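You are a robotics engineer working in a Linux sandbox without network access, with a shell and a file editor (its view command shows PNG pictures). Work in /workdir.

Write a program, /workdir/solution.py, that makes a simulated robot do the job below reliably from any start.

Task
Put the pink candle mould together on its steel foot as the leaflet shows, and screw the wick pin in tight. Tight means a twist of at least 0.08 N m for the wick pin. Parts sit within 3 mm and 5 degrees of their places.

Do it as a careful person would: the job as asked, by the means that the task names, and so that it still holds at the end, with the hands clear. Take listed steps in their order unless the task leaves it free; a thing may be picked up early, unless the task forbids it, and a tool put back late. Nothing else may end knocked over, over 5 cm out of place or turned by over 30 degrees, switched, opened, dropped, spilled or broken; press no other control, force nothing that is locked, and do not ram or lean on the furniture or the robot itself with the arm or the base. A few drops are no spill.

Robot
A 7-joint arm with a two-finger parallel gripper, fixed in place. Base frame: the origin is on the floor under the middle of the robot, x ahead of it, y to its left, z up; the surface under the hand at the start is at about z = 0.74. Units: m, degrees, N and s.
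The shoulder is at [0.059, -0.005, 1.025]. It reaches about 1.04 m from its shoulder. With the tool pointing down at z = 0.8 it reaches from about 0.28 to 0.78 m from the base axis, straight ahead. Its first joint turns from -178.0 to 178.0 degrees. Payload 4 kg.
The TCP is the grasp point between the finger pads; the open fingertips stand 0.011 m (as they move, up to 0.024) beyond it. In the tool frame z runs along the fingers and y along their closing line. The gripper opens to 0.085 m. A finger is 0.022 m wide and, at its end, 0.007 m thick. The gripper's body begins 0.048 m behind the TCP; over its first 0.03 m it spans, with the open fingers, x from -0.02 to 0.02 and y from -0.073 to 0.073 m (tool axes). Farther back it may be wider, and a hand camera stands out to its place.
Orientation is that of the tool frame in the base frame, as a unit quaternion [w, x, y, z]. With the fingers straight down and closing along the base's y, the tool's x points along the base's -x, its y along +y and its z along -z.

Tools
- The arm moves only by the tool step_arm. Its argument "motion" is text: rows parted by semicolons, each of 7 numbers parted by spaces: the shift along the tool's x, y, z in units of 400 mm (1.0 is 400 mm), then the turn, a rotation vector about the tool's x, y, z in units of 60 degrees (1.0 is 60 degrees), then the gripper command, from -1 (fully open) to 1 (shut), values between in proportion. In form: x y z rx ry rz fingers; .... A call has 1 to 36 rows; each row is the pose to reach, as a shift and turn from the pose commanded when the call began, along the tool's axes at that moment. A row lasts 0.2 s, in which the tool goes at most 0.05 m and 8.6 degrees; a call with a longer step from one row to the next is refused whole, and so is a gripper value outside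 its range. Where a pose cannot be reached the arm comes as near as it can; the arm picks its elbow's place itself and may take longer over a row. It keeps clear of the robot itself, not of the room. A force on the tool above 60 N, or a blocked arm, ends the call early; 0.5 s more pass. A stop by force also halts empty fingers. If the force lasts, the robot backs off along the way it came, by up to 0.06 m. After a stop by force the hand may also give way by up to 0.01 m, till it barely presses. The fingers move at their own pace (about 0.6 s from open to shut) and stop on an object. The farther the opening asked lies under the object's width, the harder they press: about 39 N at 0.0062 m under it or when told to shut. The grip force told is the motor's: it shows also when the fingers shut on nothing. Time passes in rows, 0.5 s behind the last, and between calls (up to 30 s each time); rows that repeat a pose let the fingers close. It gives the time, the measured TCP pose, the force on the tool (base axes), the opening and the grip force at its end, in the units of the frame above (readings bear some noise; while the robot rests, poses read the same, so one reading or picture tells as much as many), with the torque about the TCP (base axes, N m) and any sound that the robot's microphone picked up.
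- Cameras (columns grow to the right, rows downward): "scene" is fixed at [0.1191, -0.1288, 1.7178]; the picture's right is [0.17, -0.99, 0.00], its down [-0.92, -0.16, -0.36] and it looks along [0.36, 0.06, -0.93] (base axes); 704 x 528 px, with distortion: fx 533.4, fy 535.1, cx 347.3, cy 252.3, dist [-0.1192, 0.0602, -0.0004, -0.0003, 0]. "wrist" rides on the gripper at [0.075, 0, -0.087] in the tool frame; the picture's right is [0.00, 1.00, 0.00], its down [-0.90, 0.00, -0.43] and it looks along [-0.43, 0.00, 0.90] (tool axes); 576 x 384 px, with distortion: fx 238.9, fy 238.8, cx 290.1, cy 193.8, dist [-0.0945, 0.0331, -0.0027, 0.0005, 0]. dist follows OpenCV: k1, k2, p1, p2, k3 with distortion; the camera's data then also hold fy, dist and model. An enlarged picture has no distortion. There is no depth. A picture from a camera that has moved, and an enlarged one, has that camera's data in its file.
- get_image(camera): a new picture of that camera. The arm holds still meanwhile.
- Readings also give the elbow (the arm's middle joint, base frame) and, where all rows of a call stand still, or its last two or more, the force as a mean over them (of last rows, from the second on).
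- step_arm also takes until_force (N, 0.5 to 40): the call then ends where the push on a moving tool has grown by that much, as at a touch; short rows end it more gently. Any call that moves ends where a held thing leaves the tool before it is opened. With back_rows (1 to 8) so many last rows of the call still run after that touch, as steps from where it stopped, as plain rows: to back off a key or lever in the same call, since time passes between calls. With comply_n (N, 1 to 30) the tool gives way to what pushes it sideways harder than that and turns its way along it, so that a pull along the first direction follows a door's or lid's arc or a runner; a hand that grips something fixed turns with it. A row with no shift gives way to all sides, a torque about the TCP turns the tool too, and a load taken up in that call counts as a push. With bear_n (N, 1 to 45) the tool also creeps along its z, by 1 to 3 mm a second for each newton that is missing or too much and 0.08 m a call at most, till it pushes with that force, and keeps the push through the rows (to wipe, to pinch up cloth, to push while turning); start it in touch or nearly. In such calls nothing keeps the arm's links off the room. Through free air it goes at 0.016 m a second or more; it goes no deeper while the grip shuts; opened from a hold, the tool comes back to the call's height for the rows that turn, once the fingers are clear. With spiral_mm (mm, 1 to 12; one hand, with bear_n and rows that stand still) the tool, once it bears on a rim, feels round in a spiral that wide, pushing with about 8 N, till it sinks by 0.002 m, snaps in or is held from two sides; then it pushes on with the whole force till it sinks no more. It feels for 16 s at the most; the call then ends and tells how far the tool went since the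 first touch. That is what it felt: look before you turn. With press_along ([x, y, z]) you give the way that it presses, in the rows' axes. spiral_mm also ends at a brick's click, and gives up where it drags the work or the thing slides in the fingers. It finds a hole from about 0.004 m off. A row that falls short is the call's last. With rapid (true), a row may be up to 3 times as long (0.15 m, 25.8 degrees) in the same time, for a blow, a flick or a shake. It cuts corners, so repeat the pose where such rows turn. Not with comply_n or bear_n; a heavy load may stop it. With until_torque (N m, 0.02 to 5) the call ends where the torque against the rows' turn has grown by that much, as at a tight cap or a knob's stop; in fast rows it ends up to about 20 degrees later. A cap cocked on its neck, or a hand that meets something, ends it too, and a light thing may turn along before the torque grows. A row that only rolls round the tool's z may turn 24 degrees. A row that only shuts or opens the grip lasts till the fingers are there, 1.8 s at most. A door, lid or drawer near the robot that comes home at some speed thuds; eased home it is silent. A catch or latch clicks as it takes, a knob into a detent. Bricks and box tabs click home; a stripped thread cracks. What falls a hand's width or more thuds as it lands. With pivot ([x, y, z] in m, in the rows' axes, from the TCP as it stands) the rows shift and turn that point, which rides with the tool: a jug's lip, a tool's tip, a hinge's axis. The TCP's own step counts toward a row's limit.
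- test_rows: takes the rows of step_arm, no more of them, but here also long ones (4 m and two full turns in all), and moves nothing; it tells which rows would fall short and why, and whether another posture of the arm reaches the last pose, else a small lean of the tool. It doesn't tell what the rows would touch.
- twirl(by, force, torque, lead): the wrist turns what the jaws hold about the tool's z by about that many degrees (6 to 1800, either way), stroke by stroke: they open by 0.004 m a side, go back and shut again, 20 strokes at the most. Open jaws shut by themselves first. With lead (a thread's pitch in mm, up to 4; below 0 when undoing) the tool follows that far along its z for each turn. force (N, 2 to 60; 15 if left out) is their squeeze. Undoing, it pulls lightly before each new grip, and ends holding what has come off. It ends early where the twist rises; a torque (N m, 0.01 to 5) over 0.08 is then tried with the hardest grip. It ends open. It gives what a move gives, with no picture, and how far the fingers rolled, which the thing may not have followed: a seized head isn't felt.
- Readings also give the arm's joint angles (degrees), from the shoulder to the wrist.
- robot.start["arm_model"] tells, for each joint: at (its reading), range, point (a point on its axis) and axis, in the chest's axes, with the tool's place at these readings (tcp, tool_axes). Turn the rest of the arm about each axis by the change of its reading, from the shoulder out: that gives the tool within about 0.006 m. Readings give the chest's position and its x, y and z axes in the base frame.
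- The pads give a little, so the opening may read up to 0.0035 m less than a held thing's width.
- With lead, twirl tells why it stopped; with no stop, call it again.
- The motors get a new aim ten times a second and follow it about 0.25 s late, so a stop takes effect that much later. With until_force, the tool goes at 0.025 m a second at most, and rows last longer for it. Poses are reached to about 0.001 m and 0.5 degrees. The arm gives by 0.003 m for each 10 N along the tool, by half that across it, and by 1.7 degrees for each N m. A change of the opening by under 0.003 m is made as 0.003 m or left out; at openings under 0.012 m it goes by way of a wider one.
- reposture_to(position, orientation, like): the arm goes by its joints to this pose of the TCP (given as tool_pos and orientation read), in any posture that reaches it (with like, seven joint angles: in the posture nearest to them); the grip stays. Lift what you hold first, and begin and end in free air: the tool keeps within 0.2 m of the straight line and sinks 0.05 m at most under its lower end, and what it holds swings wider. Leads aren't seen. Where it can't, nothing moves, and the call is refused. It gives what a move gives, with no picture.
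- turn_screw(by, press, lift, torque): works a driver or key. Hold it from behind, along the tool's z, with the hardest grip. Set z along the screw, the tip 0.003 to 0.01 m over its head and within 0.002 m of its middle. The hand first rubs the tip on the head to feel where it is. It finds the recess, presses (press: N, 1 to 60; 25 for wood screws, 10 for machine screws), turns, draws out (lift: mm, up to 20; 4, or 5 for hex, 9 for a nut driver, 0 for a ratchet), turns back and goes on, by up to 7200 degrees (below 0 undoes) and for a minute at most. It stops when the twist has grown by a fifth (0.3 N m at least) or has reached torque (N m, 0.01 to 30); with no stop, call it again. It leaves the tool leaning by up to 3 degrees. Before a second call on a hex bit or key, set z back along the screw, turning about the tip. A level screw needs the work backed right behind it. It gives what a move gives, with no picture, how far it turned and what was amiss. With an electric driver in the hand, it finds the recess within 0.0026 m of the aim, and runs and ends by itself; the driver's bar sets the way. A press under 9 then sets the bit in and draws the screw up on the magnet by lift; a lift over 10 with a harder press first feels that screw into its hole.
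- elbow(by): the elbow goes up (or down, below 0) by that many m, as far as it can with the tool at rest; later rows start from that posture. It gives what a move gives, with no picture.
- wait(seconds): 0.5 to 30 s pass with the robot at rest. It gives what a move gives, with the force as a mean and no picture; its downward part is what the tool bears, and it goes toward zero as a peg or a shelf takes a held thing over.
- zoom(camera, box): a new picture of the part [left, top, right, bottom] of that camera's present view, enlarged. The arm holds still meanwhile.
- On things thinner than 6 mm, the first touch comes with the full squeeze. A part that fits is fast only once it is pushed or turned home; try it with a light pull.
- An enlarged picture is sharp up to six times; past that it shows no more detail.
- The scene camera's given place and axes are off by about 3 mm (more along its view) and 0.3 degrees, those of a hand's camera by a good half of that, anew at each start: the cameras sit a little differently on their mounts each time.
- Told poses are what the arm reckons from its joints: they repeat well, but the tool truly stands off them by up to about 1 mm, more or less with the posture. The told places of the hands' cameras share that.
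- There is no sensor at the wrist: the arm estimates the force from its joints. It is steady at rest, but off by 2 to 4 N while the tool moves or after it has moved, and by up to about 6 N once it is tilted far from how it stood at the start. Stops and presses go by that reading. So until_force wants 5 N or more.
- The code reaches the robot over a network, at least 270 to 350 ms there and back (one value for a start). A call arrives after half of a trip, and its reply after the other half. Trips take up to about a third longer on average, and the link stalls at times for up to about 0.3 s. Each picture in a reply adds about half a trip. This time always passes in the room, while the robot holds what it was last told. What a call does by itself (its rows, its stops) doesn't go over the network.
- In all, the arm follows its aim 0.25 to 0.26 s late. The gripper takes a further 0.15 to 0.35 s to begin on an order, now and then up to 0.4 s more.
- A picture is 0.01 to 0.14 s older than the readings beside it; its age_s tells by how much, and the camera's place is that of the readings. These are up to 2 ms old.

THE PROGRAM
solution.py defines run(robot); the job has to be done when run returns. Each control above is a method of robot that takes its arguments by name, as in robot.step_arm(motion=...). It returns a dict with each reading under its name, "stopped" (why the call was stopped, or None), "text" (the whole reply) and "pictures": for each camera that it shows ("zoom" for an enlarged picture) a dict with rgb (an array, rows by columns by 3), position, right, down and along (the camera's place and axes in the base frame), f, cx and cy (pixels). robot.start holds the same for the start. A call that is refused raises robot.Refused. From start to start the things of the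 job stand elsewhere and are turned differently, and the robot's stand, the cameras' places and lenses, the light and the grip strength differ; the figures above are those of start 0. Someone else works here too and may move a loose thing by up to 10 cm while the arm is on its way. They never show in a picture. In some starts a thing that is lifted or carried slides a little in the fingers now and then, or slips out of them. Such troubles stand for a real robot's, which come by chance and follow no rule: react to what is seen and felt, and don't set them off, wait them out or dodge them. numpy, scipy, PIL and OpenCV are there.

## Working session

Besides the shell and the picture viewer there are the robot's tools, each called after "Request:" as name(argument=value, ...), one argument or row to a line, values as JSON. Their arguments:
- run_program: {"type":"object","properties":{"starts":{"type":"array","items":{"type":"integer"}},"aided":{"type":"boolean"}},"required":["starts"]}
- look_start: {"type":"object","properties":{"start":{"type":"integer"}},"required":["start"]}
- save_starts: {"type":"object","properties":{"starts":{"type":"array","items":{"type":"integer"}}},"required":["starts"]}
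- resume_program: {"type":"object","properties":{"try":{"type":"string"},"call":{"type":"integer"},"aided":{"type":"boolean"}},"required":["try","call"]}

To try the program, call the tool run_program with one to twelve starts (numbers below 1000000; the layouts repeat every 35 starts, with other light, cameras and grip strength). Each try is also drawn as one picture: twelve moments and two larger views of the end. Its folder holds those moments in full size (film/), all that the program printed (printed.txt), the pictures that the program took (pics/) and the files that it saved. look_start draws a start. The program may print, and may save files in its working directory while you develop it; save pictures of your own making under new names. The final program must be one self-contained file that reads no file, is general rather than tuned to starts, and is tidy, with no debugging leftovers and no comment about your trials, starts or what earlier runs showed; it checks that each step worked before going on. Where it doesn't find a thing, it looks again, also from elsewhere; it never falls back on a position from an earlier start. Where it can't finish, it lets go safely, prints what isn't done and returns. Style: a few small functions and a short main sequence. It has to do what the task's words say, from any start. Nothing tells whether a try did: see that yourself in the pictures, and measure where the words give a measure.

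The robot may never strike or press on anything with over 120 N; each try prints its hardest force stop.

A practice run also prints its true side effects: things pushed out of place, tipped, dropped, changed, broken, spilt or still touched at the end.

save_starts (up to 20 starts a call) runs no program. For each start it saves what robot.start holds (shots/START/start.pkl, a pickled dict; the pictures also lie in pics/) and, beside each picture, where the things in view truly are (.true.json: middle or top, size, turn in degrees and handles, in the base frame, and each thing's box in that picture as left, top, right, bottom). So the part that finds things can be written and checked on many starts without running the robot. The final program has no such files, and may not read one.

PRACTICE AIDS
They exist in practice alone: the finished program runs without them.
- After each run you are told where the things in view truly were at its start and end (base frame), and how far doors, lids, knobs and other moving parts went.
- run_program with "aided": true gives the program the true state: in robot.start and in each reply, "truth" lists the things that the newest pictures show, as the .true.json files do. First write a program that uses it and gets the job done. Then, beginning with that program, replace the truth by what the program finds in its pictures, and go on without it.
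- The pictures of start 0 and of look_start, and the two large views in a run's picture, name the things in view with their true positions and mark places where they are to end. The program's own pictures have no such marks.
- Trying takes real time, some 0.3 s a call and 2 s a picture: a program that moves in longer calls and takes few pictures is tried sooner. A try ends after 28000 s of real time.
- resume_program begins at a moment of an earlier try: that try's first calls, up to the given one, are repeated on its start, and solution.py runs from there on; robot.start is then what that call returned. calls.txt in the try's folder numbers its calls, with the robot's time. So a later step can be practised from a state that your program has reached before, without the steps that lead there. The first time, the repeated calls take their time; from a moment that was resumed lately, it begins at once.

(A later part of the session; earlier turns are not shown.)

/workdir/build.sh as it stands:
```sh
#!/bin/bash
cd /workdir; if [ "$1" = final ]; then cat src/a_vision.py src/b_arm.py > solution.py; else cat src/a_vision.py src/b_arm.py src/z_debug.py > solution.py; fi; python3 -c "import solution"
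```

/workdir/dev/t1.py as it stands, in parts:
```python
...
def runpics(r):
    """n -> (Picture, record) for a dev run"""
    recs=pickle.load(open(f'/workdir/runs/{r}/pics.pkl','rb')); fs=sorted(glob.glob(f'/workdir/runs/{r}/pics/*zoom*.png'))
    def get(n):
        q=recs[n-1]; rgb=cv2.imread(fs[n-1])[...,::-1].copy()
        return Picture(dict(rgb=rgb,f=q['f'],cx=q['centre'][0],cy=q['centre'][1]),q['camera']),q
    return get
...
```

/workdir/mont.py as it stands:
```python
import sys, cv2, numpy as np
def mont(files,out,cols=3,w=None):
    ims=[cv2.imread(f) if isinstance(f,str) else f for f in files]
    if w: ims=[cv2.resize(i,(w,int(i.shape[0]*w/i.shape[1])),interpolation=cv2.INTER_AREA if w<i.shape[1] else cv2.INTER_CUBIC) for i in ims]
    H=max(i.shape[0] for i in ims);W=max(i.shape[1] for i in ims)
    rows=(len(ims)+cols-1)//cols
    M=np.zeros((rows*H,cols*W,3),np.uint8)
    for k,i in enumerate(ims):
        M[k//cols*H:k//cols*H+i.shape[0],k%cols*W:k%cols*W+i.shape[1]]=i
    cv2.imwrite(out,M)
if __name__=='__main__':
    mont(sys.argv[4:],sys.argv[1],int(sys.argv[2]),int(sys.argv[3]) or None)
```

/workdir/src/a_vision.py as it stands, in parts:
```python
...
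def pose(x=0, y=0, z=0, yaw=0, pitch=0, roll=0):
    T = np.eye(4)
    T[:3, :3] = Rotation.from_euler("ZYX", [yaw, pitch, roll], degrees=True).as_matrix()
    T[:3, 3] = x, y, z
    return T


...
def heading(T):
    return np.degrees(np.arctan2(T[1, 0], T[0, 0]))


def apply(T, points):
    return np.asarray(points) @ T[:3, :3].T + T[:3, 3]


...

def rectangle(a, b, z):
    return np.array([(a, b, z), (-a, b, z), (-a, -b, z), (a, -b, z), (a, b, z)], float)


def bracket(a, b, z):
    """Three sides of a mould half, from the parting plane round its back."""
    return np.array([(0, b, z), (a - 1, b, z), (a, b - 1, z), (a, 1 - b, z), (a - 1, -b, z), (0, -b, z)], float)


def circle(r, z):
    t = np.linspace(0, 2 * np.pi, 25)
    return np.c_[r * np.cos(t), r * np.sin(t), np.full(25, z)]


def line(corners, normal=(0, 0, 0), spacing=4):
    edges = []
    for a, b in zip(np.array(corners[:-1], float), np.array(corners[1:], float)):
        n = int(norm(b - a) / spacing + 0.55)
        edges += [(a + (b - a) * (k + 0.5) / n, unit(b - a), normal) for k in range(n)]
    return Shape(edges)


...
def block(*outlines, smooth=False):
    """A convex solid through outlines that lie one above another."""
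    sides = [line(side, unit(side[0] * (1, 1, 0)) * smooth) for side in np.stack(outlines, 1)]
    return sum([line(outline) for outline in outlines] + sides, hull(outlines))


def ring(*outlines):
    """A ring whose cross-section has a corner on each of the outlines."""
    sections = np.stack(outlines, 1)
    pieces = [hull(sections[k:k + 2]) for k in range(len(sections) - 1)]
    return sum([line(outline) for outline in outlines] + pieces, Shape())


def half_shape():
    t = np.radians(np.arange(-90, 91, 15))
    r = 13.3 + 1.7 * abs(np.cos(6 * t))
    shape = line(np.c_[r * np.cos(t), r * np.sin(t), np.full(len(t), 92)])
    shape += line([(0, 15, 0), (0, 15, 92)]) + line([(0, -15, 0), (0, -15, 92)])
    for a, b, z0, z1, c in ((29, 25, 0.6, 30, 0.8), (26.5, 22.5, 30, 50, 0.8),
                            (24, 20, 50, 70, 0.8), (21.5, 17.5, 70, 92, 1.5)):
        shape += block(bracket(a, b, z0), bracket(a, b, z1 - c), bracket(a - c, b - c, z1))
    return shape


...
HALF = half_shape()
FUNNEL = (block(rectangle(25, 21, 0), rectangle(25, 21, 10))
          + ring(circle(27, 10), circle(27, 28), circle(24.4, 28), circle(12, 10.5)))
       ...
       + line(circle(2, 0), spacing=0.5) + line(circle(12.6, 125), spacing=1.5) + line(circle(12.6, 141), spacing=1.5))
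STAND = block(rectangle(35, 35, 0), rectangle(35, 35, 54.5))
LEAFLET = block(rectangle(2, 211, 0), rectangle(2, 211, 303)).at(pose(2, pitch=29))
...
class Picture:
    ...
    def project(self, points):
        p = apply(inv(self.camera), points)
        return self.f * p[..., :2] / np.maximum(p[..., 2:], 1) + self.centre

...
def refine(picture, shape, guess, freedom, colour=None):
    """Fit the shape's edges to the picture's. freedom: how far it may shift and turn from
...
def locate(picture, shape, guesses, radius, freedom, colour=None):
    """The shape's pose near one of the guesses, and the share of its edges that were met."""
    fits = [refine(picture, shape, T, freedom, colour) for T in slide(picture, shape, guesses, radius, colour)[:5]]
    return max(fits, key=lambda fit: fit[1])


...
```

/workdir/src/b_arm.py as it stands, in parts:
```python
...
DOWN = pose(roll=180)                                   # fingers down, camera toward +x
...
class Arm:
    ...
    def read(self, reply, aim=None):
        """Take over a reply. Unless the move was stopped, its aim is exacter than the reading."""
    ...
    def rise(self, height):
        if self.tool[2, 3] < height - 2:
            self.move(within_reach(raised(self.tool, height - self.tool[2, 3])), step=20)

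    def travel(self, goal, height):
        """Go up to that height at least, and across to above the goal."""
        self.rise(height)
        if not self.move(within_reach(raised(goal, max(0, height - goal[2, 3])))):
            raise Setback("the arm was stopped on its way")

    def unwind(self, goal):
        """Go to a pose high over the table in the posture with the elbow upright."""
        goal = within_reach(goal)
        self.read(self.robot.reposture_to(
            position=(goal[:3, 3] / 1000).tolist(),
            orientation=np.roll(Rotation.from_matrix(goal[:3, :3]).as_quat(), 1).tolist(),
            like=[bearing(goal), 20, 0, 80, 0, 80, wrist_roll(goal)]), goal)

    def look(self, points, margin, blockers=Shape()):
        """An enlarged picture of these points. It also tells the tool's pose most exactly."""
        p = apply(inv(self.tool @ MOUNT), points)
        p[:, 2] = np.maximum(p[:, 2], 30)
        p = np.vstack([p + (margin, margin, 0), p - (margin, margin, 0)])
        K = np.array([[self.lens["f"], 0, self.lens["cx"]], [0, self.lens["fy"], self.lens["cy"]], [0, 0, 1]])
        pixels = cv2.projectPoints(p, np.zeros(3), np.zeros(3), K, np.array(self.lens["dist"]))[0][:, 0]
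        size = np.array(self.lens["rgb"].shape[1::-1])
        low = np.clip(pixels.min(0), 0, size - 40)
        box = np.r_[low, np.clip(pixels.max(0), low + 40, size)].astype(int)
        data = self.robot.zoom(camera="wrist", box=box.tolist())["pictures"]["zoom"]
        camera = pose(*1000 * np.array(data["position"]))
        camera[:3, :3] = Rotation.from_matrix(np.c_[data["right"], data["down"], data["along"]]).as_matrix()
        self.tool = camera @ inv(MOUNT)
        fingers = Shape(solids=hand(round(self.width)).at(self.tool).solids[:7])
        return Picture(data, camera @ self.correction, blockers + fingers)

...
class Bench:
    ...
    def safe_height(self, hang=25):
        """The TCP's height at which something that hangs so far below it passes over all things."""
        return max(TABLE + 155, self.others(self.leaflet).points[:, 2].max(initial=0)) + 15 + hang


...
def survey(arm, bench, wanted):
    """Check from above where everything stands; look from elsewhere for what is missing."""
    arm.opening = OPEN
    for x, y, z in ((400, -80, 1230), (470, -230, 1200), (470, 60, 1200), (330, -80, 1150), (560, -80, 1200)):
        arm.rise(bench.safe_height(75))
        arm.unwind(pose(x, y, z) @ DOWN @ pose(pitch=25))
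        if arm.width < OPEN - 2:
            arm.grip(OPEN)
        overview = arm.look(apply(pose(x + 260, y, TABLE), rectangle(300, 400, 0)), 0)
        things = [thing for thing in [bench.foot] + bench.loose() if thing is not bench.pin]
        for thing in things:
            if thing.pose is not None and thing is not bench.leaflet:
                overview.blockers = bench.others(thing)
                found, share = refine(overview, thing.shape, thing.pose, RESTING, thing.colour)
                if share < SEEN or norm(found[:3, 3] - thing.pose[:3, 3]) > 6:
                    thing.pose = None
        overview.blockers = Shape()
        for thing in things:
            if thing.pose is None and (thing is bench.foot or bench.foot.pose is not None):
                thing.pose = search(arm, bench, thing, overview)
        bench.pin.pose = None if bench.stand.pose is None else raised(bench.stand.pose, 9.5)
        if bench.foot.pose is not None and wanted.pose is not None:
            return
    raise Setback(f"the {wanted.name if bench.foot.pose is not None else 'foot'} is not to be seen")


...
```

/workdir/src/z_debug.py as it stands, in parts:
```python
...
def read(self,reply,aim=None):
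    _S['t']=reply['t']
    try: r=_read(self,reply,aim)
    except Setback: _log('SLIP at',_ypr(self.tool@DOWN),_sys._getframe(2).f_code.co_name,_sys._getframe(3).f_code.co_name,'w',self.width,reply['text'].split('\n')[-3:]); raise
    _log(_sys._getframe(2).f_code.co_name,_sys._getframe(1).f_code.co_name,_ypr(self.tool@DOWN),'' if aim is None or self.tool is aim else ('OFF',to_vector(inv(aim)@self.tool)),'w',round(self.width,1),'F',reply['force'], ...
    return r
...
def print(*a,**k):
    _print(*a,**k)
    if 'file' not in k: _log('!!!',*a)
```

View /tmp/m.png

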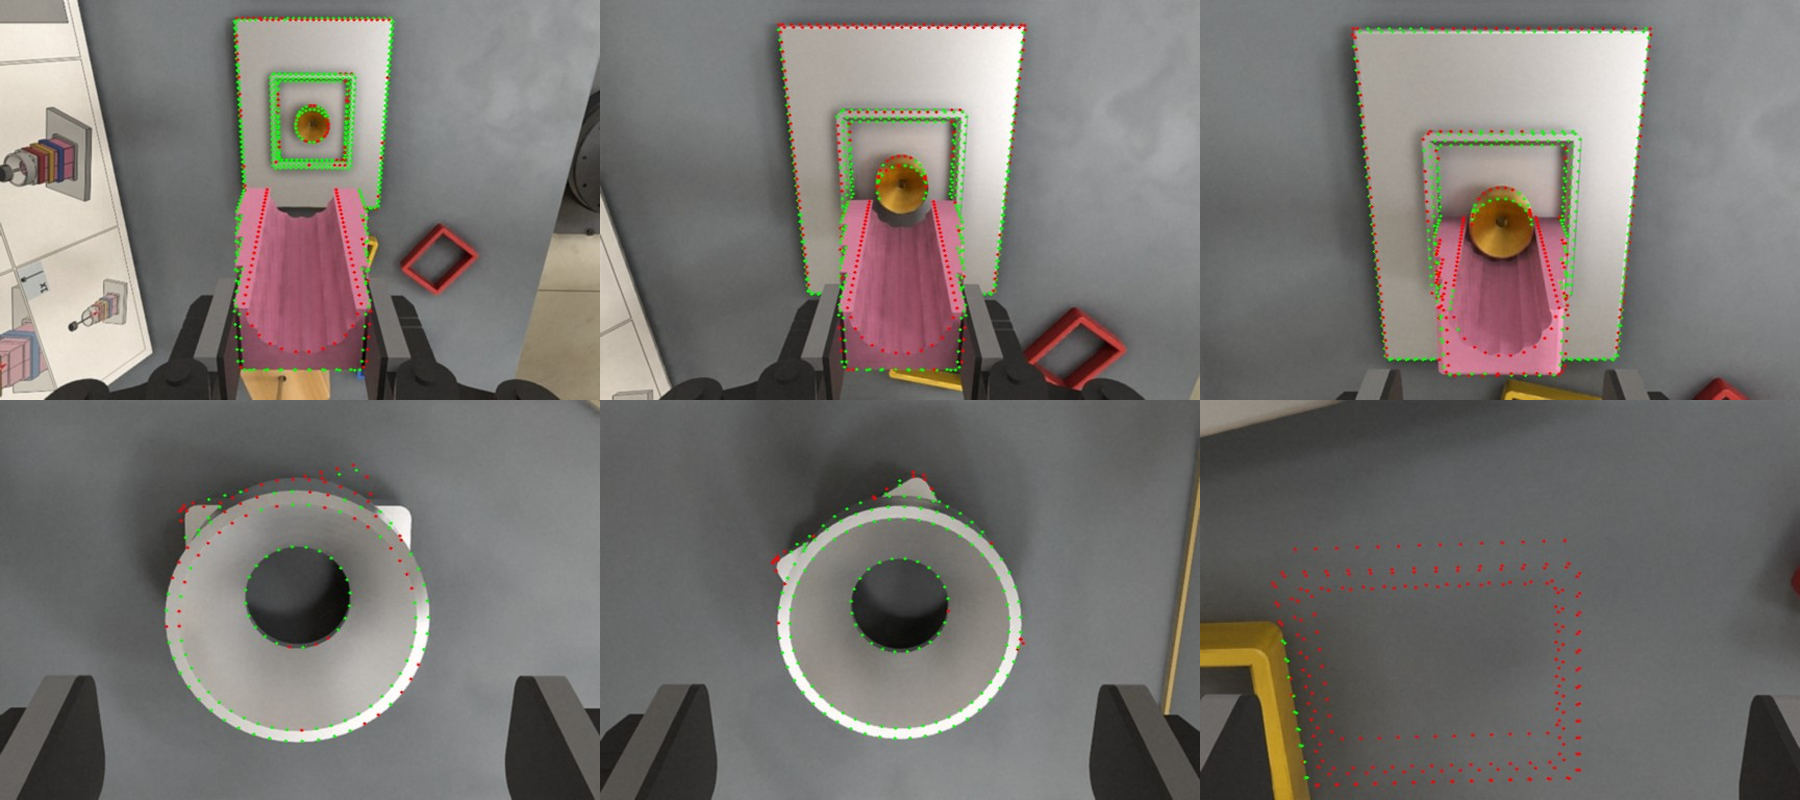

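```bash
cd /workdir/dev && cat > rect.py <<'E'
from t1 import *
def rectify(p,T,xr,yr,s=10,grid=5):
    """view of plane z=0 of frame T; x right, y up"""
    X,Y=np.meshgrid(np.arange(xr[0],xr[1],1/s),np.arange(yr[1],yr[0],-1/s))
    u=p.project(apply(T,np.dstack([X,Y,0*X]))); im=(cv2.remap(p.image[...,::-1].copy(),u.astype(np.float32),None,cv2.INTER_CUBIC).clip(0,1)**1.6*255).astype(np.uint8)
    for x in range(int(np.ceil(xr[0]/grid))*grid,int(xr[1]),grid):
        for y in range(int(np.ceil(yr[0]/grid))*grid,int(yr[1]),grid):
            cv2.circle(im,(int((x-xr[0])*s),int((yr[1]-y)*s)),3 if x==0 and y==0 else 1,(0,255,0),-1)
    return im
E
grep -E "v01[567] |v04[79] " ../runs/013_start1/log.txt | cut -c1-160; grep -E "v022 |v024 " ../runs/012_start0/log.txt | cut -c1-160
python3 - <<'E'
from rect import *
g=runpics('013_start1'); g0=runpics('012_start0')
p,q=g(17); T=pose(708.2,-185.6,756,89.9)
a=rectify(p,T@pose(z=92),(-8,30),(-25,25))
b=rectify(p,T@pose(roll=90)@pose(pitch=90),(-30,30),(-5,95),s=7)
p,q=g0(24); T=pose(558.4,-135.8,756.3,-89.9)
c=rectify(p,T@pose(z=92),(-8,30),(-25,25))
p,q=g(47); d=rectify(p,pose(727.2,-368.5,740.5+10,35),(-35,35),(-35,35),s=7)
mont([a,b,c,d],'/tmp/m.png',4)
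E
```

```text
  60.8    locate v015 sight_foot 869  share 0.83 [ 708.  -185.7  739.9   89.9    0.     0. ] d [ 1.4 -0.   0.  -0.  -0.   0.1]
  60.8    locate v015 measure 461 pink share 0.58 [ 708.2 -171.6 1005.3  -90.2   -0.4 -178.1] d [ 0.2  0.1 -0.6  0.  -0.   0.1]
  69.0    locate v016 sight_foot 869  share 0.59 [ 708.1 -185.3  740.    89.9   -0.     0. ] d [ 0.4 -0.2  0.   0.  -0.  -0. ]
  69.0    locate v016 measure 461 pink share 0.54 [ 708.4 -168.4  871.7  -90.2   -0.   179.9] d [-0.  -0.  -0.2 -0.  -0.   0.1]
  76.8    locate v017 sight_foot 869  share 0.67 [ 708.2 -185.6  740.    89.9    0.     0. ] d [-0.3 -0.   0.   0.   0.   0.1]
  76.8    refine v017 check_seated 461 pink share 0.36 [ 708.9 -185.6  755.7   89.8    0.8   -0.9] d [ 0.  -0.7 -0.3 -0.9  0.8 -0.1]
 340.7    locate v047 spot_again 279 steel share 0.85 [ 727.2 -368.5  740.6  138.3    0.    -0. ] d [ 1.4 -1.1  0.5 -0.  -0.  13.1]
 359.9    locate v049 spot_again 279 steel share 0.89 [ 727.3 -368.3  741.    34.8    0.    -0. ] d [  0.2   0.5   0.4   0.    0.  -13.5]
 143.8    locate v022 measure 461 pink share 0.84 [ 559.1 -151.8  871.9  -89.8    0.2  180. ] d [-0.1  0.   0.1 -0.   0.  -0. ]
 143.8    locate v022 measure 869  share 0.41 [ 559.  -133.   739.9   89.8   -0.    -0. ] d [ 2.6 -0.  -0.2  0.  -0.  -0. ]
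 157.9    refine v024 check_seated 869  share 0.68 [ 558.9 -135.3  739.8   89.9   -0.    -0. ] d [ 0.1 -0.3 -0.2  0.  -0.  -0.1]
 157.9    refine v024 check_seated 461 pink share 0.83 [ 558.4 -135.8  756.3  -89.9    0.     0.1] d [ 0.5 -0.5  0.5  0.1  0.   0.2]
```

View /tmp/m.png

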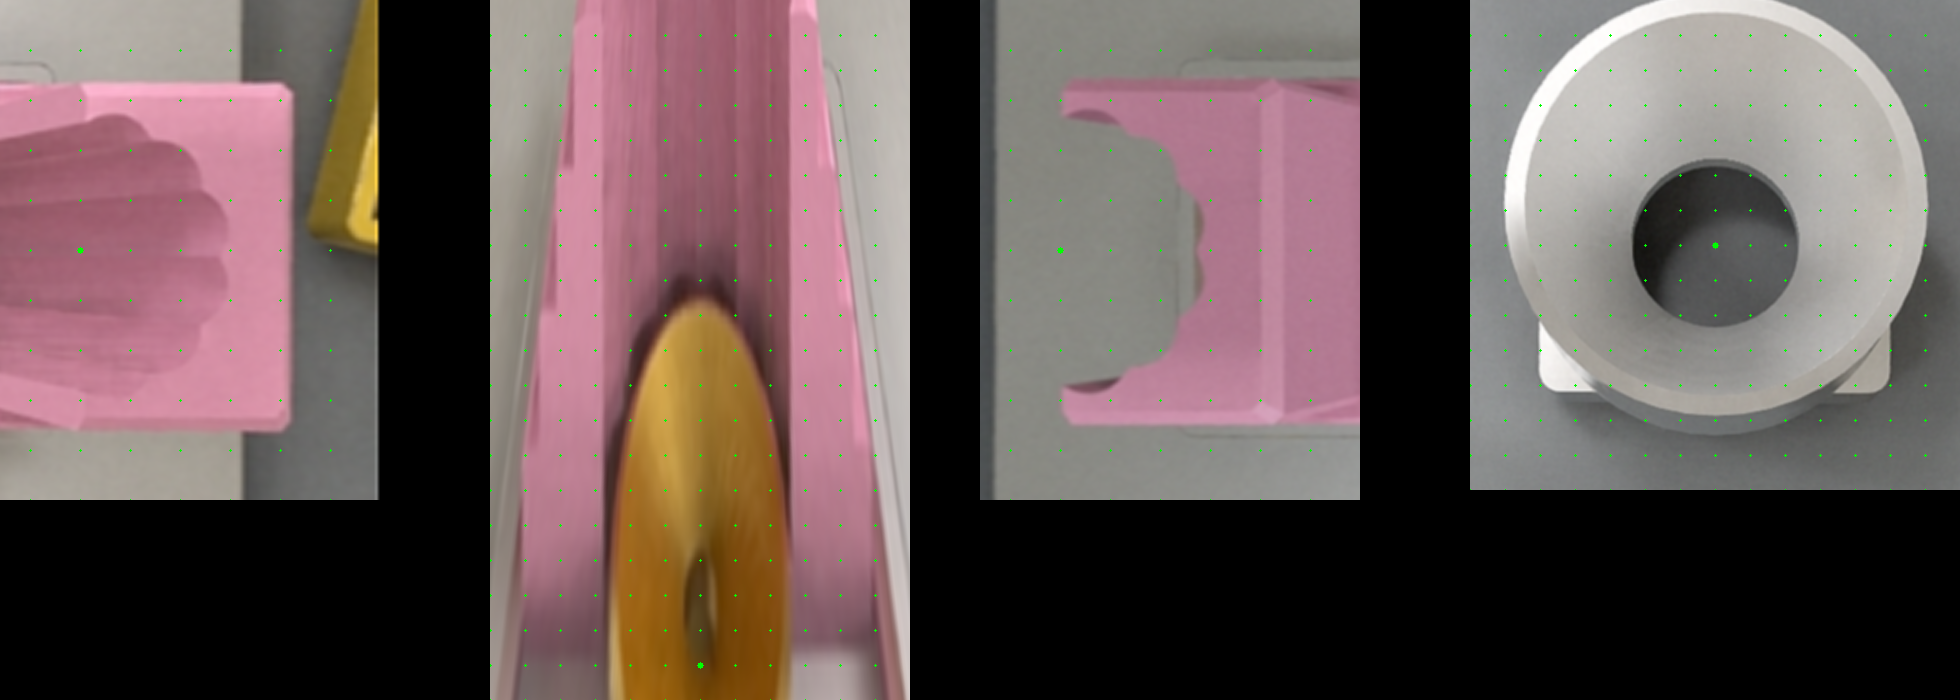

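```bash
cd /workdir && python3 - <<'E'
s=open('src/a_vision.py').read()
def rep(a,b,new):
    global s
    i=s.index(a); j=s.index(b,i); s=s[:i]+new+s[j:]
rep("    t = np.radians(np.arange(-90, 91, 15))","    for a, b, z0",'''    t = np.radians(np.arange(-90, 91, 10))
    r = 13.3 + 1.7 * abs(np.sin(6 * t))
    shape = line(np.c_[r * np.cos(t), r * np.sin(t), np.full(len(t), 92)])
    shape += line([(0, 13.3, 0), (0, 13.3, 92)]) + line([(0, -13.3, 0), (0, -13.3, 92)])
''')
rep("def rectangle(a, b, z):","def bracket",'''def rectangle(a, b, z, cut=0):
    """A closed outline of half-sizes a and b, with that much cut off its corners."""
    corner = [(a, b - cut), (a - cut, b)] if cut else [(a, b)]
    side = corner + [(-x, y) for x, y in corner[::-1]]
    return np.array([(x, y, z) for x, y in side + [(-x, -y) for x, y in side] + side[:1]], float)


''')
rep("FUNNEL = (","PIN = (",'''FUNNEL = (block(rectangle(25, 21, 0, 1.5), rectangle(25, 21, 10, 1.5)) + line(rectangle(25, 21, 10, 1.5), spacing=1.5)
          + ring(circle(27, 10), circle(27, 28), circle(24.4, 28), circle(12, 10.5)))
''')
s=s.replace("STAND = block(rectangle(35, 35, 0), rectangle(35, 35, 54.5))","STAND = block(rectangle(35, 35, 0, 2), rectangle(35, 35, 54.5, 2))")
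open('src/a_vision.py','w').write(s)
s=open('src/b_arm.py').read()
rep("    def unwind","    def look","")
s=s.replace("""        arm.rise(bench.safe_height(75))
        arm.unwind(pose(x, y, z) @ DOWN @ pose(pitch=25))
""","""        arm.travel(pose(x, y, z) @ DOWN @ pose(pitch=25), bench.safe_height())
""")
open('src/b_arm.py','w').write(s)
s=open('src/z_debug.py').read()
s=s.replace("'j7',reply['joint angles'][-1]","'j',np.round(reply['joint angles']).astype(int)").replace("reply['text'].split('\\n')[-3:]","reply['stopped']")
open('src/z_debug.py','w').write(s)
E
./build.sh; cd dev; python3 - <<'E'
from t1 import *
g=runpics('013_start1')
for n in (47,49,46,48):
    p,q=g(n); T=pose(727.2,-368.5,740)
    r=[refine(p,FUNNEL,T@pose(yaw=y),(20,20,.3,.1,.1,20),'steel') for y in (35,35+80,35+90,35+100,80)]
    print(n,[(round(heading(a),1),round(s,2)) for a,s in r], [ (round(heading(a),1),round(s,2)) for a,s in [locate(p,FUNNEL,[T@pose(yaw=y) for y in range(0,180,6)],10,(20,20,.3,.1,.1,20),'steel')]])
p,q=g(17); print(refine(p,HALF,pose(708.2,-185.6,756,89.9),(1,1,3,2,2,2),'pink'))
E
```

```text
47 [(np.float64(34.7), np.float64(0.87)), (np.float64(113.1), np.float64(0.69)), (np.float64(123.4), np.float64(0.72)), (np.float64(136.7), np.float64(0.65)), (np.float64(78.2), np.float64(0.66))] [(np.float64(34.7), np.float64(0.88))]
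49 [(np.float64(34.9), np.float64(0.93)), (np.float64(113.4), np.float64(0.62)), (np.float64(126.8), np.float64(0.75)), (np.float64(136.6), np.float64(0.74)), (np.float64(77.1), np.float64(0.6))] [(np.float64(34.9), np.float64(0.92))]
46 [(np.float64(34.9), np.float64(0.82)), (np.float64(112.0), np.float64(0.73)), (np.float64(123.2), np.float64(0.65)), (np.float64(137.5), np.float64(0.69)), (np.float64(91.4), np.float64(0.64))] [(np.float64(34.9), np.float64(0.82))]
48 [(np.float64(34.9), np.float64(0.79)), (np.float64(112.9), np.float64(0.72)), (np.float64(124.1), np.float64(0.63)), (np.float64(137.5), np.float64(0.68)), (np.float64(89.3), np.float64(0.61))] [(np.float64(35.0), np.float64(0.79))]
(array([[   0.01,   -1.  ,    0.  ,  708.64],
       [   1.  ,    0.01,    0.  , -185.57],
       [  -0.  ,    0.  ,    1.  ,  756.87],
       [   0.  ,    0.  ,    0.  ,    1.  ]]), np.float64(0.8918918918918919))
```

Request:
run_program(
  starts=[3,4,5,6,8,9,10,11,12,13],
)

```text
start 3: the program ran to its end; ended at 89 s after 73 calls; force stops 0; side effects: none; picture: runs/014_start3/film.png
truly, at the start (base frame, m): pink mould half middle [0.661, -0.15, 0.786], turned -45.0 degrees; pink mould half middle [0.693, 0.152, 0.786], turned 42.0 degrees; blue mould band middle [0.542, 0.15, 0.746], turned 0.0 degrees; yellow mould band middle [0.457, -0.234, 0.746], turned -9.0 degrees; red mould band middle [0.457, 0.138, 0.746], turned 136.0 degrees; mould funnel middle [0.482, -0.055, 0.754], turned -120.0 degrees; wick pin middle [0.539, 0.245, 0.82], turned 25.0 degrees; pin stand middle [0.538, 0.246, 0.767], turned -65.0 degrees
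truly, at the end (base frame, m): pink mould half middle [0.607, -0.103, 0.754], turned -29.0 degrees; pink mould half middle [0.693, 0.152, 0.786], turned 42.0 degrees; blue mould band middle [0.542, 0.15, 0.746], turned 0.0 degrees; yellow mould band middle [0.457, -0.234, 0.746], turned -9.0 degrees; red mould band middle [0.457, 0.138, 0.746], turned 136.0 degrees; mould funnel middle [0.482, -0.055, 0.754], turned -120.0 degrees; wick pin middle [0.539, 0.245, 0.82], turned 25.0 degrees
Trying again: the mould half slipped out of the fingers.
Stopped: the mould half is not to be seen. Not done: mould half, mould half, blue band, yellow band, red band, funnel, wick pin.

start 4: the program ran to its end; ended at 127 s after 80 calls; force stops 0; side effects: none; picture: runs/014_start4/film.png
truly, at the start (base frame, m): pink mould half middle [0.709, -0.278, 0.786], turned 92.0 degrees; pink mould half middle [0.59, 0.025, 0.786], turned 34.0 degrees; blue mould band middle [0.482, -0.01, 0.746], turned -64.0 degrees; yellow mould band middle [0.726, -0.173, 0.746], turned 89.0 degrees; red mould band middle [0.699, 0.012, 0.746], turned 170.0 degrees; mould funnel middle [0.475, -0.301, 0.754], turned 127.0 degrees; wick pin middle [0.56, 0.119, 0.82], turned -14.0 degrees; pin stand middle [0.56, 0.121, 0.767], turned -104.0 degrees
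truly, at the end (base frame, m): pink mould half middle [0.605, -0.282, 0.752], turned 31.0 degrees; pink mould half middle [0.608, -0.149, 0.802], turned -90.0 degrees; blue mould band middle [0.482, -0.01, 0.746], turned -64.0 degrees; yellow mould band middle [0.726, -0.173, 0.746], turned 89.0 degrees; red mould band middle [0.699, 0.012, 0.746], turned 170.0 degrees; mould funnel middle [0.475, -0.301, 0.754], turned 127.0 degrees; wick pin middle [0.56, 0.119, 0.82], turned -14.0 degrees
Trying again: the mould half slipped out of the fingers.
Stopped: the mould half is not to be seen. Not done: mould half, blue band, yellow band, red band, funnel, wick pin.

start 5: the program ran to its end; ended at 531 s after 175 calls; force stops 0; side effects: none; picture: runs/014_start5/film.png
truly, at the start (base frame, m): pink mould half middle [0.579, 0.053, 0.786], turned 111.0 degrees; pink mould half middle [0.763, -0.171, 0.786], turned 5.0 degrees; blue mould band middle [0.55, 0.144, 0.746], turned -127.0 degrees; yellow mould band middle [0.506, -0.135, 0.746], turned 101.0 degrees; red mould band middle [0.49, 0.05, 0.746], turned 23.0 degrees; mould funnel middle [0.578, -0.229, 0.754], turned -31.0 degrees; wick pin middle [0.7, 0.139, 0.82], turned -5.0 degrees; pin stand middle [0.7, 0.141, 0.767], turned -95.0 degrees
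truly, at the end (base frame, m): pink mould half middle [0.658, -0.071, 0.802], turned 90.0 degrees; pink mould half middle [0.658, -0.1, 0.802], turned -90.0 degrees; blue mould band middle [0.658, -0.086, 0.792], turned 90.0 degrees; yellow mould band middle [0.658, -0.086, 0.812], turned 90.0 degrees; red mould band middle [0.658, -0.086, 0.832], turned -90.0 degrees; mould funnel middle [0.659, -0.085, 0.854], turned -90.0 degrees; wick pin middle [0.658, -0.085, 0.828], turned -28.0 degrees; steel mould foot middle [0.658, -0.085, 0.757], turned -90.0 degrees; leaflet middle [0.912, -0.092, 0.873], turned -89.0 degrees; pin stand middle [0.7, 0.141, 0.767], turned -95.0 degrees; clear ribboned lid middle [0.71, -0.412, 0.767], turned 1.0 degrees; orange hexagon wax melt middle [0.553, -0.45, 0.751], turned -73.0 degrees
Trying again: the funnel has moved.
The mould is together and the wick pin is tight.

start 6: the program ran to its end; ended at 501 s after 166 calls; force stops 0; side effects: none; picture: runs/014_start6/film.png
truly, at the start (base frame, m): pink mould half middle [0.52, 0.005, 0.786], turned -6.0 degrees; pink mould half middle [0.719, 0.158, 0.786], turned -155.0 degrees; blue mould band middle [0.461, 0.148, 0.746], turned -24.0 degrees; yellow mould band middle [0.526, -0.231, 0.746], turned -70.0 degrees; red mould band middle [0.724, 0.039, 0.746], turned 6.0 degrees; mould funnel middle [0.719, -0.097, 0.754], turned -133.0 degrees; wick pin middle [0.56, 0.177, 0.82], turned -13.0 degrees; steel mould foot middle [0.608, -0.085, 0.757], turned -90.0 degrees
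truly, at the end (base frame, m): pink mould half middle [0.607, -0.099, 0.802], turned -90.0 degrees; pink mould half middle [0.607, -0.07, 0.802], turned 90.0 degrees; blue mould band middle [0.607, -0.084, 0.792], turned -90.0 degrees; yellow mould band middle [0.607, -0.085, 0.812], turned -90.0 degrees; red mould band middle [0.607, -0.085, 0.832], turned -90.0 degrees; mould funnel middle [0.607, -0.084, 0.854], turned -90.0 degrees; wick pin middle [0.608, -0.085, 0.828], turned -28.0 degrees; steel mould foot middle [0.608, -0.085, 0.757], turned -90.0 degrees; leaflet middle [0.882, -0.085, 0.873], turned -90.0 degrees; pin stand middle [0.56, 0.179, 0.767], turned -103.0 degrees; clear ribboned lid middle [0.66, -0.412, 0.767], turned 1.0 degrees
The mould is together and the wick pin is tight.

start 8: the program ran to its end; ended at 506 s after 166 calls; force stops 0; side effects: none; picture: runs/014_start8/film.png
truly, at the start (base frame, m): pink mould half middle [0.814, -0.298, 0.786], turned 174.0 degrees; pink mould half middle [0.587, -0.255, 0.786], turned -58.0 degrees; blue mould band middle [0.566, 0.002, 0.746], turned -107.0 degrees; yellow mould band middle [0.672, -0.285, 0.746], turned 176.0 degrees; red mould band middle [0.52, -0.165, 0.746], turned -68.0 degrees; mould funnel middle [0.514, -0.378, 0.754], turned 103.0 degrees; wick pin middle [0.661, 0.139, 0.82], turned 1.0 degrees; steel mould foot middle [0.658, -0.135, 0.757], turned -90.0 degrees
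truly, at the end (base frame, m): pink mould half middle [0.658, -0.12, 0.802], turned 90.0 degrees; pink mould half middle [0.658, -0.149, 0.802], turned -90.0 degrees; blue mould band middle [0.658, -0.135, 0.792], turned -90.0 degrees; yellow mould band middle [0.658, -0.135, 0.812], turned 90.0 degrees; red mould band middle [0.658, -0.135, 0.832], turned -90.0 degrees; mould funnel middle [0.658, -0.134, 0.854], turned 90.0 degrees; wick pin middle [0.658, -0.135, 0.828], turned 1.0 degrees; steel mould foot middle [0.658, -0.135, 0.757], turned -90.0 degrees; leaflet middle [0.851, -0.034, 0.873], turned -83.0 degrees; pin stand middle [0.66, 0.141, 0.767], turned -89.0 degrees; clear ribboned lid middle [0.71, -0.462, 0.767], turned 1.0 degrees
The mould is together and the wick pin is tight.

start 9: the program ran to its end; ended at 244 s after 126 calls; force stops 0; side effects: none; picture: runs/014_start9/film.png
truly, at the start (base frame, m): pink mould half middle [0.758, -0.085, 0.786], turned 39.0 degrees; pink mould half middle [0.675, 0.01, 0.786], turned -20.0 degrees; blue mould band middle [0.518, 0.083, 0.746], turned 44.0 degrees; yellow mould band middle [0.543, -0.189, 0.746], turned -110.0 degrees; red mould band middle [0.522, -0.086, 0.746], turned 167.0 degrees; mould funnel middle [0.558, -0.324, 0.754], turned 152.0 degrees; wick pin middle [0.638, 0.106, 0.82], turned 25.0 degrees; steel mould foot middle [0.658, -0.135, 0.757], turned -90.0 degrees
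truly, at the end (base frame, m): pink mould half middle [0.804, -0.159, 0.763], turned 3.0 degrees; pink mould half middle [0.658, -0.15, 0.802], turned -90.0 degrees; blue mould band middle [0.518, 0.083, 0.746], turned 44.0 degrees; yellow mould band middle [0.543, -0.189, 0.746], turned -110.0 degrees; red mould band middle [0.522, -0.086, 0.746], turned 167.0 degrees; mould funnel middle [0.558, -0.324, 0.754], turned 152.0 degrees; wick pin middle [0.638, 0.106, 0.82], turned 25.0 degrees; steel mould foot middle [0.658, -0.135, 0.757], turned -90.0 degrees; leaflet middle [0.915, -0.108, 0.873], turned -89.0 degrees; pin stand middle [0.636, 0.107, 0.767], turned -65.0 degrees; clear ribboned lid middle [0.71, -0.462, 0.767], turned 1.0 degrees; orange hexagon wax melt middle [0.553, -0.5, 0.751], turned -73.0 degrees
Trying again: the mould half slipped out of the fingers.
Trying again: the fingers missed the mould half.
Trying again: the fingers missed the mould half.
Trying again: the fingers missed the mould half.
Trying again: the fingers missed the mould half.
Trying again: the fingers missed the mould half.
Trying again: the fingers missed the mould half.
Trying again: the fingers missed the mould half.
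Stopped: the mould half could not be fitted. Not done: mould half, blue band, yellow band, red band, funnel, wick pin.

start 10: the program ran to its end; ended at 509 s after 167 calls; force stops 0; side effects: none; picture: runs/014_start10/film.png
truly, at the start (base frame, m): pink mould half middle [0.738, -0.244, 0.786], turned -70.0 degrees; pink mould half middle [0.576, 0.075, 0.786], turned 117.0 degrees; blue mould band middle [0.461, 0.104, 0.746], turned 139.0 degrees; yellow mould band middle [0.609, -0.226, 0.746], turned 76.0 degrees; red mould band middle [0.477, 0.01, 0.746], turned 80.0 degrees; mould funnel middle [0.489, -0.188, 0.754], turned 22.0 degrees; wick pin middle [0.621, 0.17, 0.82], turned 32.0 degrees; pin stand middle [0.62, 0.171, 0.767], turned -58.0 degrees
truly, at the end (base frame, m): pink mould half middle [0.607, -0.021, 0.802], turned 90.0 degrees; pink mould half middle [0.608, -0.05, 0.802], turned -90.0 degrees; blue mould band middle [0.607, -0.036, 0.792], turned 90.0 degrees; yellow mould band middle [0.607, -0.035, 0.812], turned 90.0 degrees; red mould band middle [0.607, -0.036, 0.832], turned 91.0 degrees; mould funnel middle [0.607, -0.035, 0.854], turned 90.0 degrees; wick pin middle [0.608, -0.035, 0.828], turned 31.0 degrees; steel mould foot middle [0.608, -0.035, 0.757], turned -90.0 degrees; pin stand middle [0.62, 0.171, 0.767], turned -58.0 degrees; leaflet middle [0.867, 0.008, 0.873], turned -91.0 degrees; clear ribboned lid middle [0.66, -0.362, 0.767], turned 1.0 degrees
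The mould is together and the wick pin is tight.

start 11: the program ran to its end; ended at 200 s after 110 calls; force stops 0; side effects: none; picture: runs/014_start11/film.png
truly, at the start (base frame, m): pink mould half middle [0.66, -0.239, 0.786], turned -76.0 degrees; pink mould half middle [0.442, 0.048, 0.786], turned -177.0 degrees; blue mould band middle [0.411, -0.066, 0.746], turned -116.0 degrees; yellow mould band middle [0.439, -0.18, 0.746], turned -156.0 degrees; red mould band middle [0.588, 0.012, 0.746], turned 7.0 degrees; mould funnel middle [0.607, -0.311, 0.754], turned 119.0 degrees; wick pin middle [0.521, 0.105, 0.82], turned 4.0 degrees; orange hexagon wax melt middle [0.453, -0.5, 0.751], turned -73.0 degrees; purple triangle wax melt middle [0.486, -0.568, 0.751], turned -50.0 degrees; clear ribboned lid middle [0.61, -0.462, 0.767], turned 1.0 degrees; steel mould foot middle [0.558, -0.135, 0.757], turned -90.0 degrees; yellow star wax melt middle [0.49, -0.641, 0.751], turned -112.0 degrees
truly, at the end (base frame, m): pink mould half middle [0.557, -0.149, 0.802], turned -90.0 degrees; pink mould half middle [0.557, -0.12, 0.802], turned 90.0 degrees; blue mould band middle [0.557, -0.135, 0.805], turned -90.0 degrees; yellow mould band middle [0.439, -0.18, 0.746], turned -156.0 degrees; red mould band middle [0.588, 0.012, 0.746], turned 7.0 degrees; mould funnel middle [0.607, -0.311, 0.754], turned 119.0 degrees; wick pin middle [0.521, 0.105, 0.82], turned 4.0 degrees
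Trying again: the fingers missed the blue band.
Trying again: the blue band slipped out of the fingers.
Stopped: the blue band is not to be seen. Not done: blue band, yellow band, red band, funnel, wick pin.

start 12: the program ran to its end; ended at 504 s after 166 calls; force stops 0; side effects: none; picture: runs/014_start12/film.png
truly, at the start (base frame, m): pink mould half middle [0.651, 0.098, 0.786], turned -117.0 degrees; pink mould half middle [0.491, 0.187, 0.786], turned 14.0 degrees; blue mould band middle [0.559, 0.242, 0.746], turned -92.0 degrees; yellow mould band middle [0.509, -0.112, 0.746], turned 9.0 degrees; red mould band middle [0.501, 0.038, 0.746], turned -157.0 degrees; mould funnel middle [0.51, -0.219, 0.754], turned -145.0 degrees; wick pin middle [0.69, 0.199, 0.82], turned 15.0 degrees
truly, at the end (base frame, m): pink mould half middle [0.658, -0.049, 0.802], turned -90.0 degrees; pink mould half middle [0.658, -0.02, 0.802], turned 90.0 degrees; blue mould band middle [0.659, -0.034, 0.792], turned -90.0 degrees; yellow mould band middle [0.658, -0.034, 0.812], turned -90.0 degrees; red mould band middle [0.658, -0.035, 0.832], turned 90.0 degrees; mould funnel middle [0.658, -0.035, 0.854], turned -90.0 degrees; wick pin middle [0.658, -0.035, 0.827], turned 0.0 degrees; steel mould foot middle [0.658, -0.035, 0.757], turned -90.0 degrees; leaflet middle [0.874, 0.013, 0.873], turned -85.0 degrees; pin stand middle [0.689, 0.2, 0.767], turned -75.0 degrees; clear ribboned lid middle [0.71, -0.362, 0.767], turned 1.0 degrees
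The mould is together and the wick pin is tight.

start 13: the program ran to its end; ended at 515 s after 175 calls; force stops 0; side effects: none; picture: runs/014_start13/film.png
truly, at the start (base frame, m): pink mould half middle [0.761, -0.187, 0.786], turned 56.0 degrees; pink mould half middle [0.609, 0.232, 0.786], turned 33.0 degrees; blue mould band middle [0.518, 0.158, 0.746], turned -34.0 degrees; yellow mould band middle [0.651, -0.172, 0.746], turned 53.0 degrees; red mould band middle [0.53, 0.045, 0.746], turned -150.0 degrees; mould funnel middle [0.561, -0.19, 0.754], turned 125.0 degrees; wick pin middle [0.717, 0.191, 0.82], turned 29.0 degrees; steel mould foot middle [0.658, -0.035, 0.757], turned -90.0 degrees; pin stand middle [0.716, 0.192, 0.767], turned -61.0 degrees
truly, at the end (base frame, m): pink mould half middle [0.657, -0.02, 0.802], turned 90.0 degrees; pink mould half middle [0.657, -0.049, 0.802], turned -90.0 degrees; blue mould band middle [0.658, -0.035, 0.792], turned -90.0 degrees; yellow mould band middle [0.657, -0.035, 0.812], turned 89.0 degrees; red mould band middle [0.657, -0.034, 0.832], turned 90.0 degrees; mould funnel middle [0.657, -0.034, 0.854], turned 90.0 degrees; wick pin middle [0.658, -0.035, 0.828], turned 2.0 degrees; steel mould foot middle [0.658, -0.035, 0.757], turned -90.0 degrees; leaflet middle [0.918, 0.014, 0.873], turned -87.0 degrees; pin stand middle [0.716, 0.192, 0.767], turned -61.0 degrees; clear ribboned lid middle [0.71, -0.362, 0.767], turned 1.0 degrees
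Trying again: the funnel has moved.
The mould is together and the wick pin is tight.
```

```bash
cd /workdir && for s in 3 4 9 11; do echo "== $s"; grep -B3 -m2 -E 'SLIP|missed' runs/014_start$s/log.txt | cut -c1-170; done; echo; for s in 5 13; do grep -B1 'has moved' runs/014_start$s/log.txt | cut -c1-170; done; python3 - <<'E'
import glob,sys
sys.path.insert(0,'/workdir')
from mont import mont
mont([sorted(glob.glob(f'/workdir/runs/014_start{s}/film/*.png'))[-1] for s in (3,4,9,11)],'/tmp/m.png',2,800)
E
```

```text
== 3
  29.2 grip move [ 658.7 -148.   835.1  -44.7    0.    -0. ]  w 34.8 F [1.2, 0.5, 0.1] j [ -6  53  18  64 -16  65 -21]  
  30.6 pick move [ 658.7 -148.   855.1  -44.7    0.    -0. ]  w 34.8 F [-0.4, -0.3, -0.8] j [ -6  52  18  62 -15  68 -22]  
  33.2 rise move [ 658.7 -148.  1004.4  -44.7    0.    -0. ]  w 34.8 F [0.0, 0.0, -0.5] j [ -7  46  19  45 -13  90 -24]  
  34.8 SLIP at [ 649.5 -113.  1003.6  -18.2    0.    -0. ] travel set_in w 0.0 stopped in row 5: the held thing left the tool; the commanded pose is now the measured one
== 4
  71.6 pick move [ 708.1 -280.1  835.2   92.7   -0.     0.1]  w 49.2 F [1.6, 0.2, 2.3] j [-17  70  33  27 -31  87 124]  
  73.5 grip move [ 708.1 -280.1  835.2   92.7   -0.     0.1]  w 34.8 F [1.0, 1.7, 2.0] j [-17  70  33  27 -31  87 124]  
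  74.9 pick move [ 709.8 -279.   855.3   92.6   -0.2   -0.2] ('OFF', array([ 1. ,  1.8, -0.1, -0.3,  0.1,  0.1])) w 34.8 F [-0.4, 0.5, -1.6] j [-18  70  33  24 -31  90 12
  76.9 SLIP at [ 709.  -280.4  966.2   92.3    2.6   -6.2] rise travel w 11.2 stopped in row 7: the held thing left the tool; the commanded pose is now the measured one
== 9
  69.2 pick move [756.4 -87.5 835.4  38.9  -0.   -0.1]  w 49.3 F [-0.4, 0.4, 0.0] j [ -2  68  21  30 -20  84  52]  
  71.3 grip move [756.4 -87.5 835.4  38.9  -0.   -0.1]  w 34.7 F [0.0, 0.9, 0.5] j [ -3  68  21  30 -20  84  52]  
  72.8 pick move [756.4 -87.5 855.4  38.9  -0.   -0.1]  w 34.7 F [0.0, -0.9, -0.2] j [ -3  67  21  27 -19  87  52]  
  74.8 SLIP at [756.5 -87.  970.4  39.3  -4.4  -4.4] rise travel w 0.0 stopped in row 7: the held thing left the tool; the commanded pose is now the measured one
--
  93.6 pick move [ 660.6 -152.   879.9  -90.3   -0.    -0. ]  w 49.3 F [-0.1, -1.3, -0.1] j [ -3  51  27  60 -22  73 -63]  
  96.2 pick move [ 660.6 -152.   834.9  -90.3   -0.    -0. ]  w 49.3 F [-0.9, -0.7, 0.2] j [ -3  54  26  63 -23  67 -62]  
  98.1 grip move [ 660.6 -152.   834.9  -90.3   -0.    -0. ]  w 40.0 F [-0.8, -0.9, 0.3] j [ -3  54  26  64 -23  67 -62]  
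  98.1 !!! Trying again: the fingers missed the mould half.
== 11
 117.3 pick move [411.1 -66.9 805.9 -25.6   0.    0. ]  w 76.3 F [-0.5, 1.8, 0.9] j [-12  30  -2 122   2  29 -16]  
 120.1 pick move [411.1 -66.9 760.9 -25.6   0.    0. ]  w 76.3 F [-0.2, 0.6, 2.9] j [-12  36  -1 123   2  21 -17]  
 122.0 grip move [412.4 -67.2 763.8 -25.7  -0.2   0.1] ('OFF', array([ 1.3, -0.3, -2.9,  0. ,  0.2,  0.1])) w 0.0 F [0.5, 1.1, 8.8] j [-12  36  -1 123   2  21 -16]  
 122.0 !!! Trying again: the fingers missed the blue band.
--
 158.5    locate v027 measure 332 blue share 0.76 [ 558.1 -135.2  874.7  -90.2    0.2  179.4] d [ 0.   0.  -0.   0.  -0.1  0.1]
 160.6 set_in move [ 557.9 -135.5  875.   -89.8   -0.2   -0.2]  w 54.0 F [0.6, 1.0, 0.7] j [-22  38 -11  86   9  57 -81]  
 165.5 set_in move [ 558.  -135.3  827.2  -89.7   -0.2   -0. ] ('OFF', array([ -0.1,  -0. , -18.2,   0.2,   0. ,  -0.2])) w 54.0 F [0.3, 1.4, -0.6] j [-22  42 -11  89  10
 168.1 SLIP at [ 558.  -135.6  866.8  -90.    -0.2   -0.1] set_in mount w 34.9 stopped in row 9: the held thing left the tool; the commanded pose is now the measured one

 241.4    locate v036 spot_again 409 steel share 0.04 [ 579.7 -218.2  740.1 -127.4   -0.     0. ] d [-11.6  -5.2   0.    0.    0.   -6.4]
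 241.4 !!! Trying again: the funnel has moved.
 236.1    locate v036 spot_again 409 steel share 0.00 [ 560.9 -197.8  740.1  178.5    0.     0. ] d [  3.1   7.6  -0.   -0.   -0.  -36. ]
 236.1 !!! Trying again: the funnel has moved.
```

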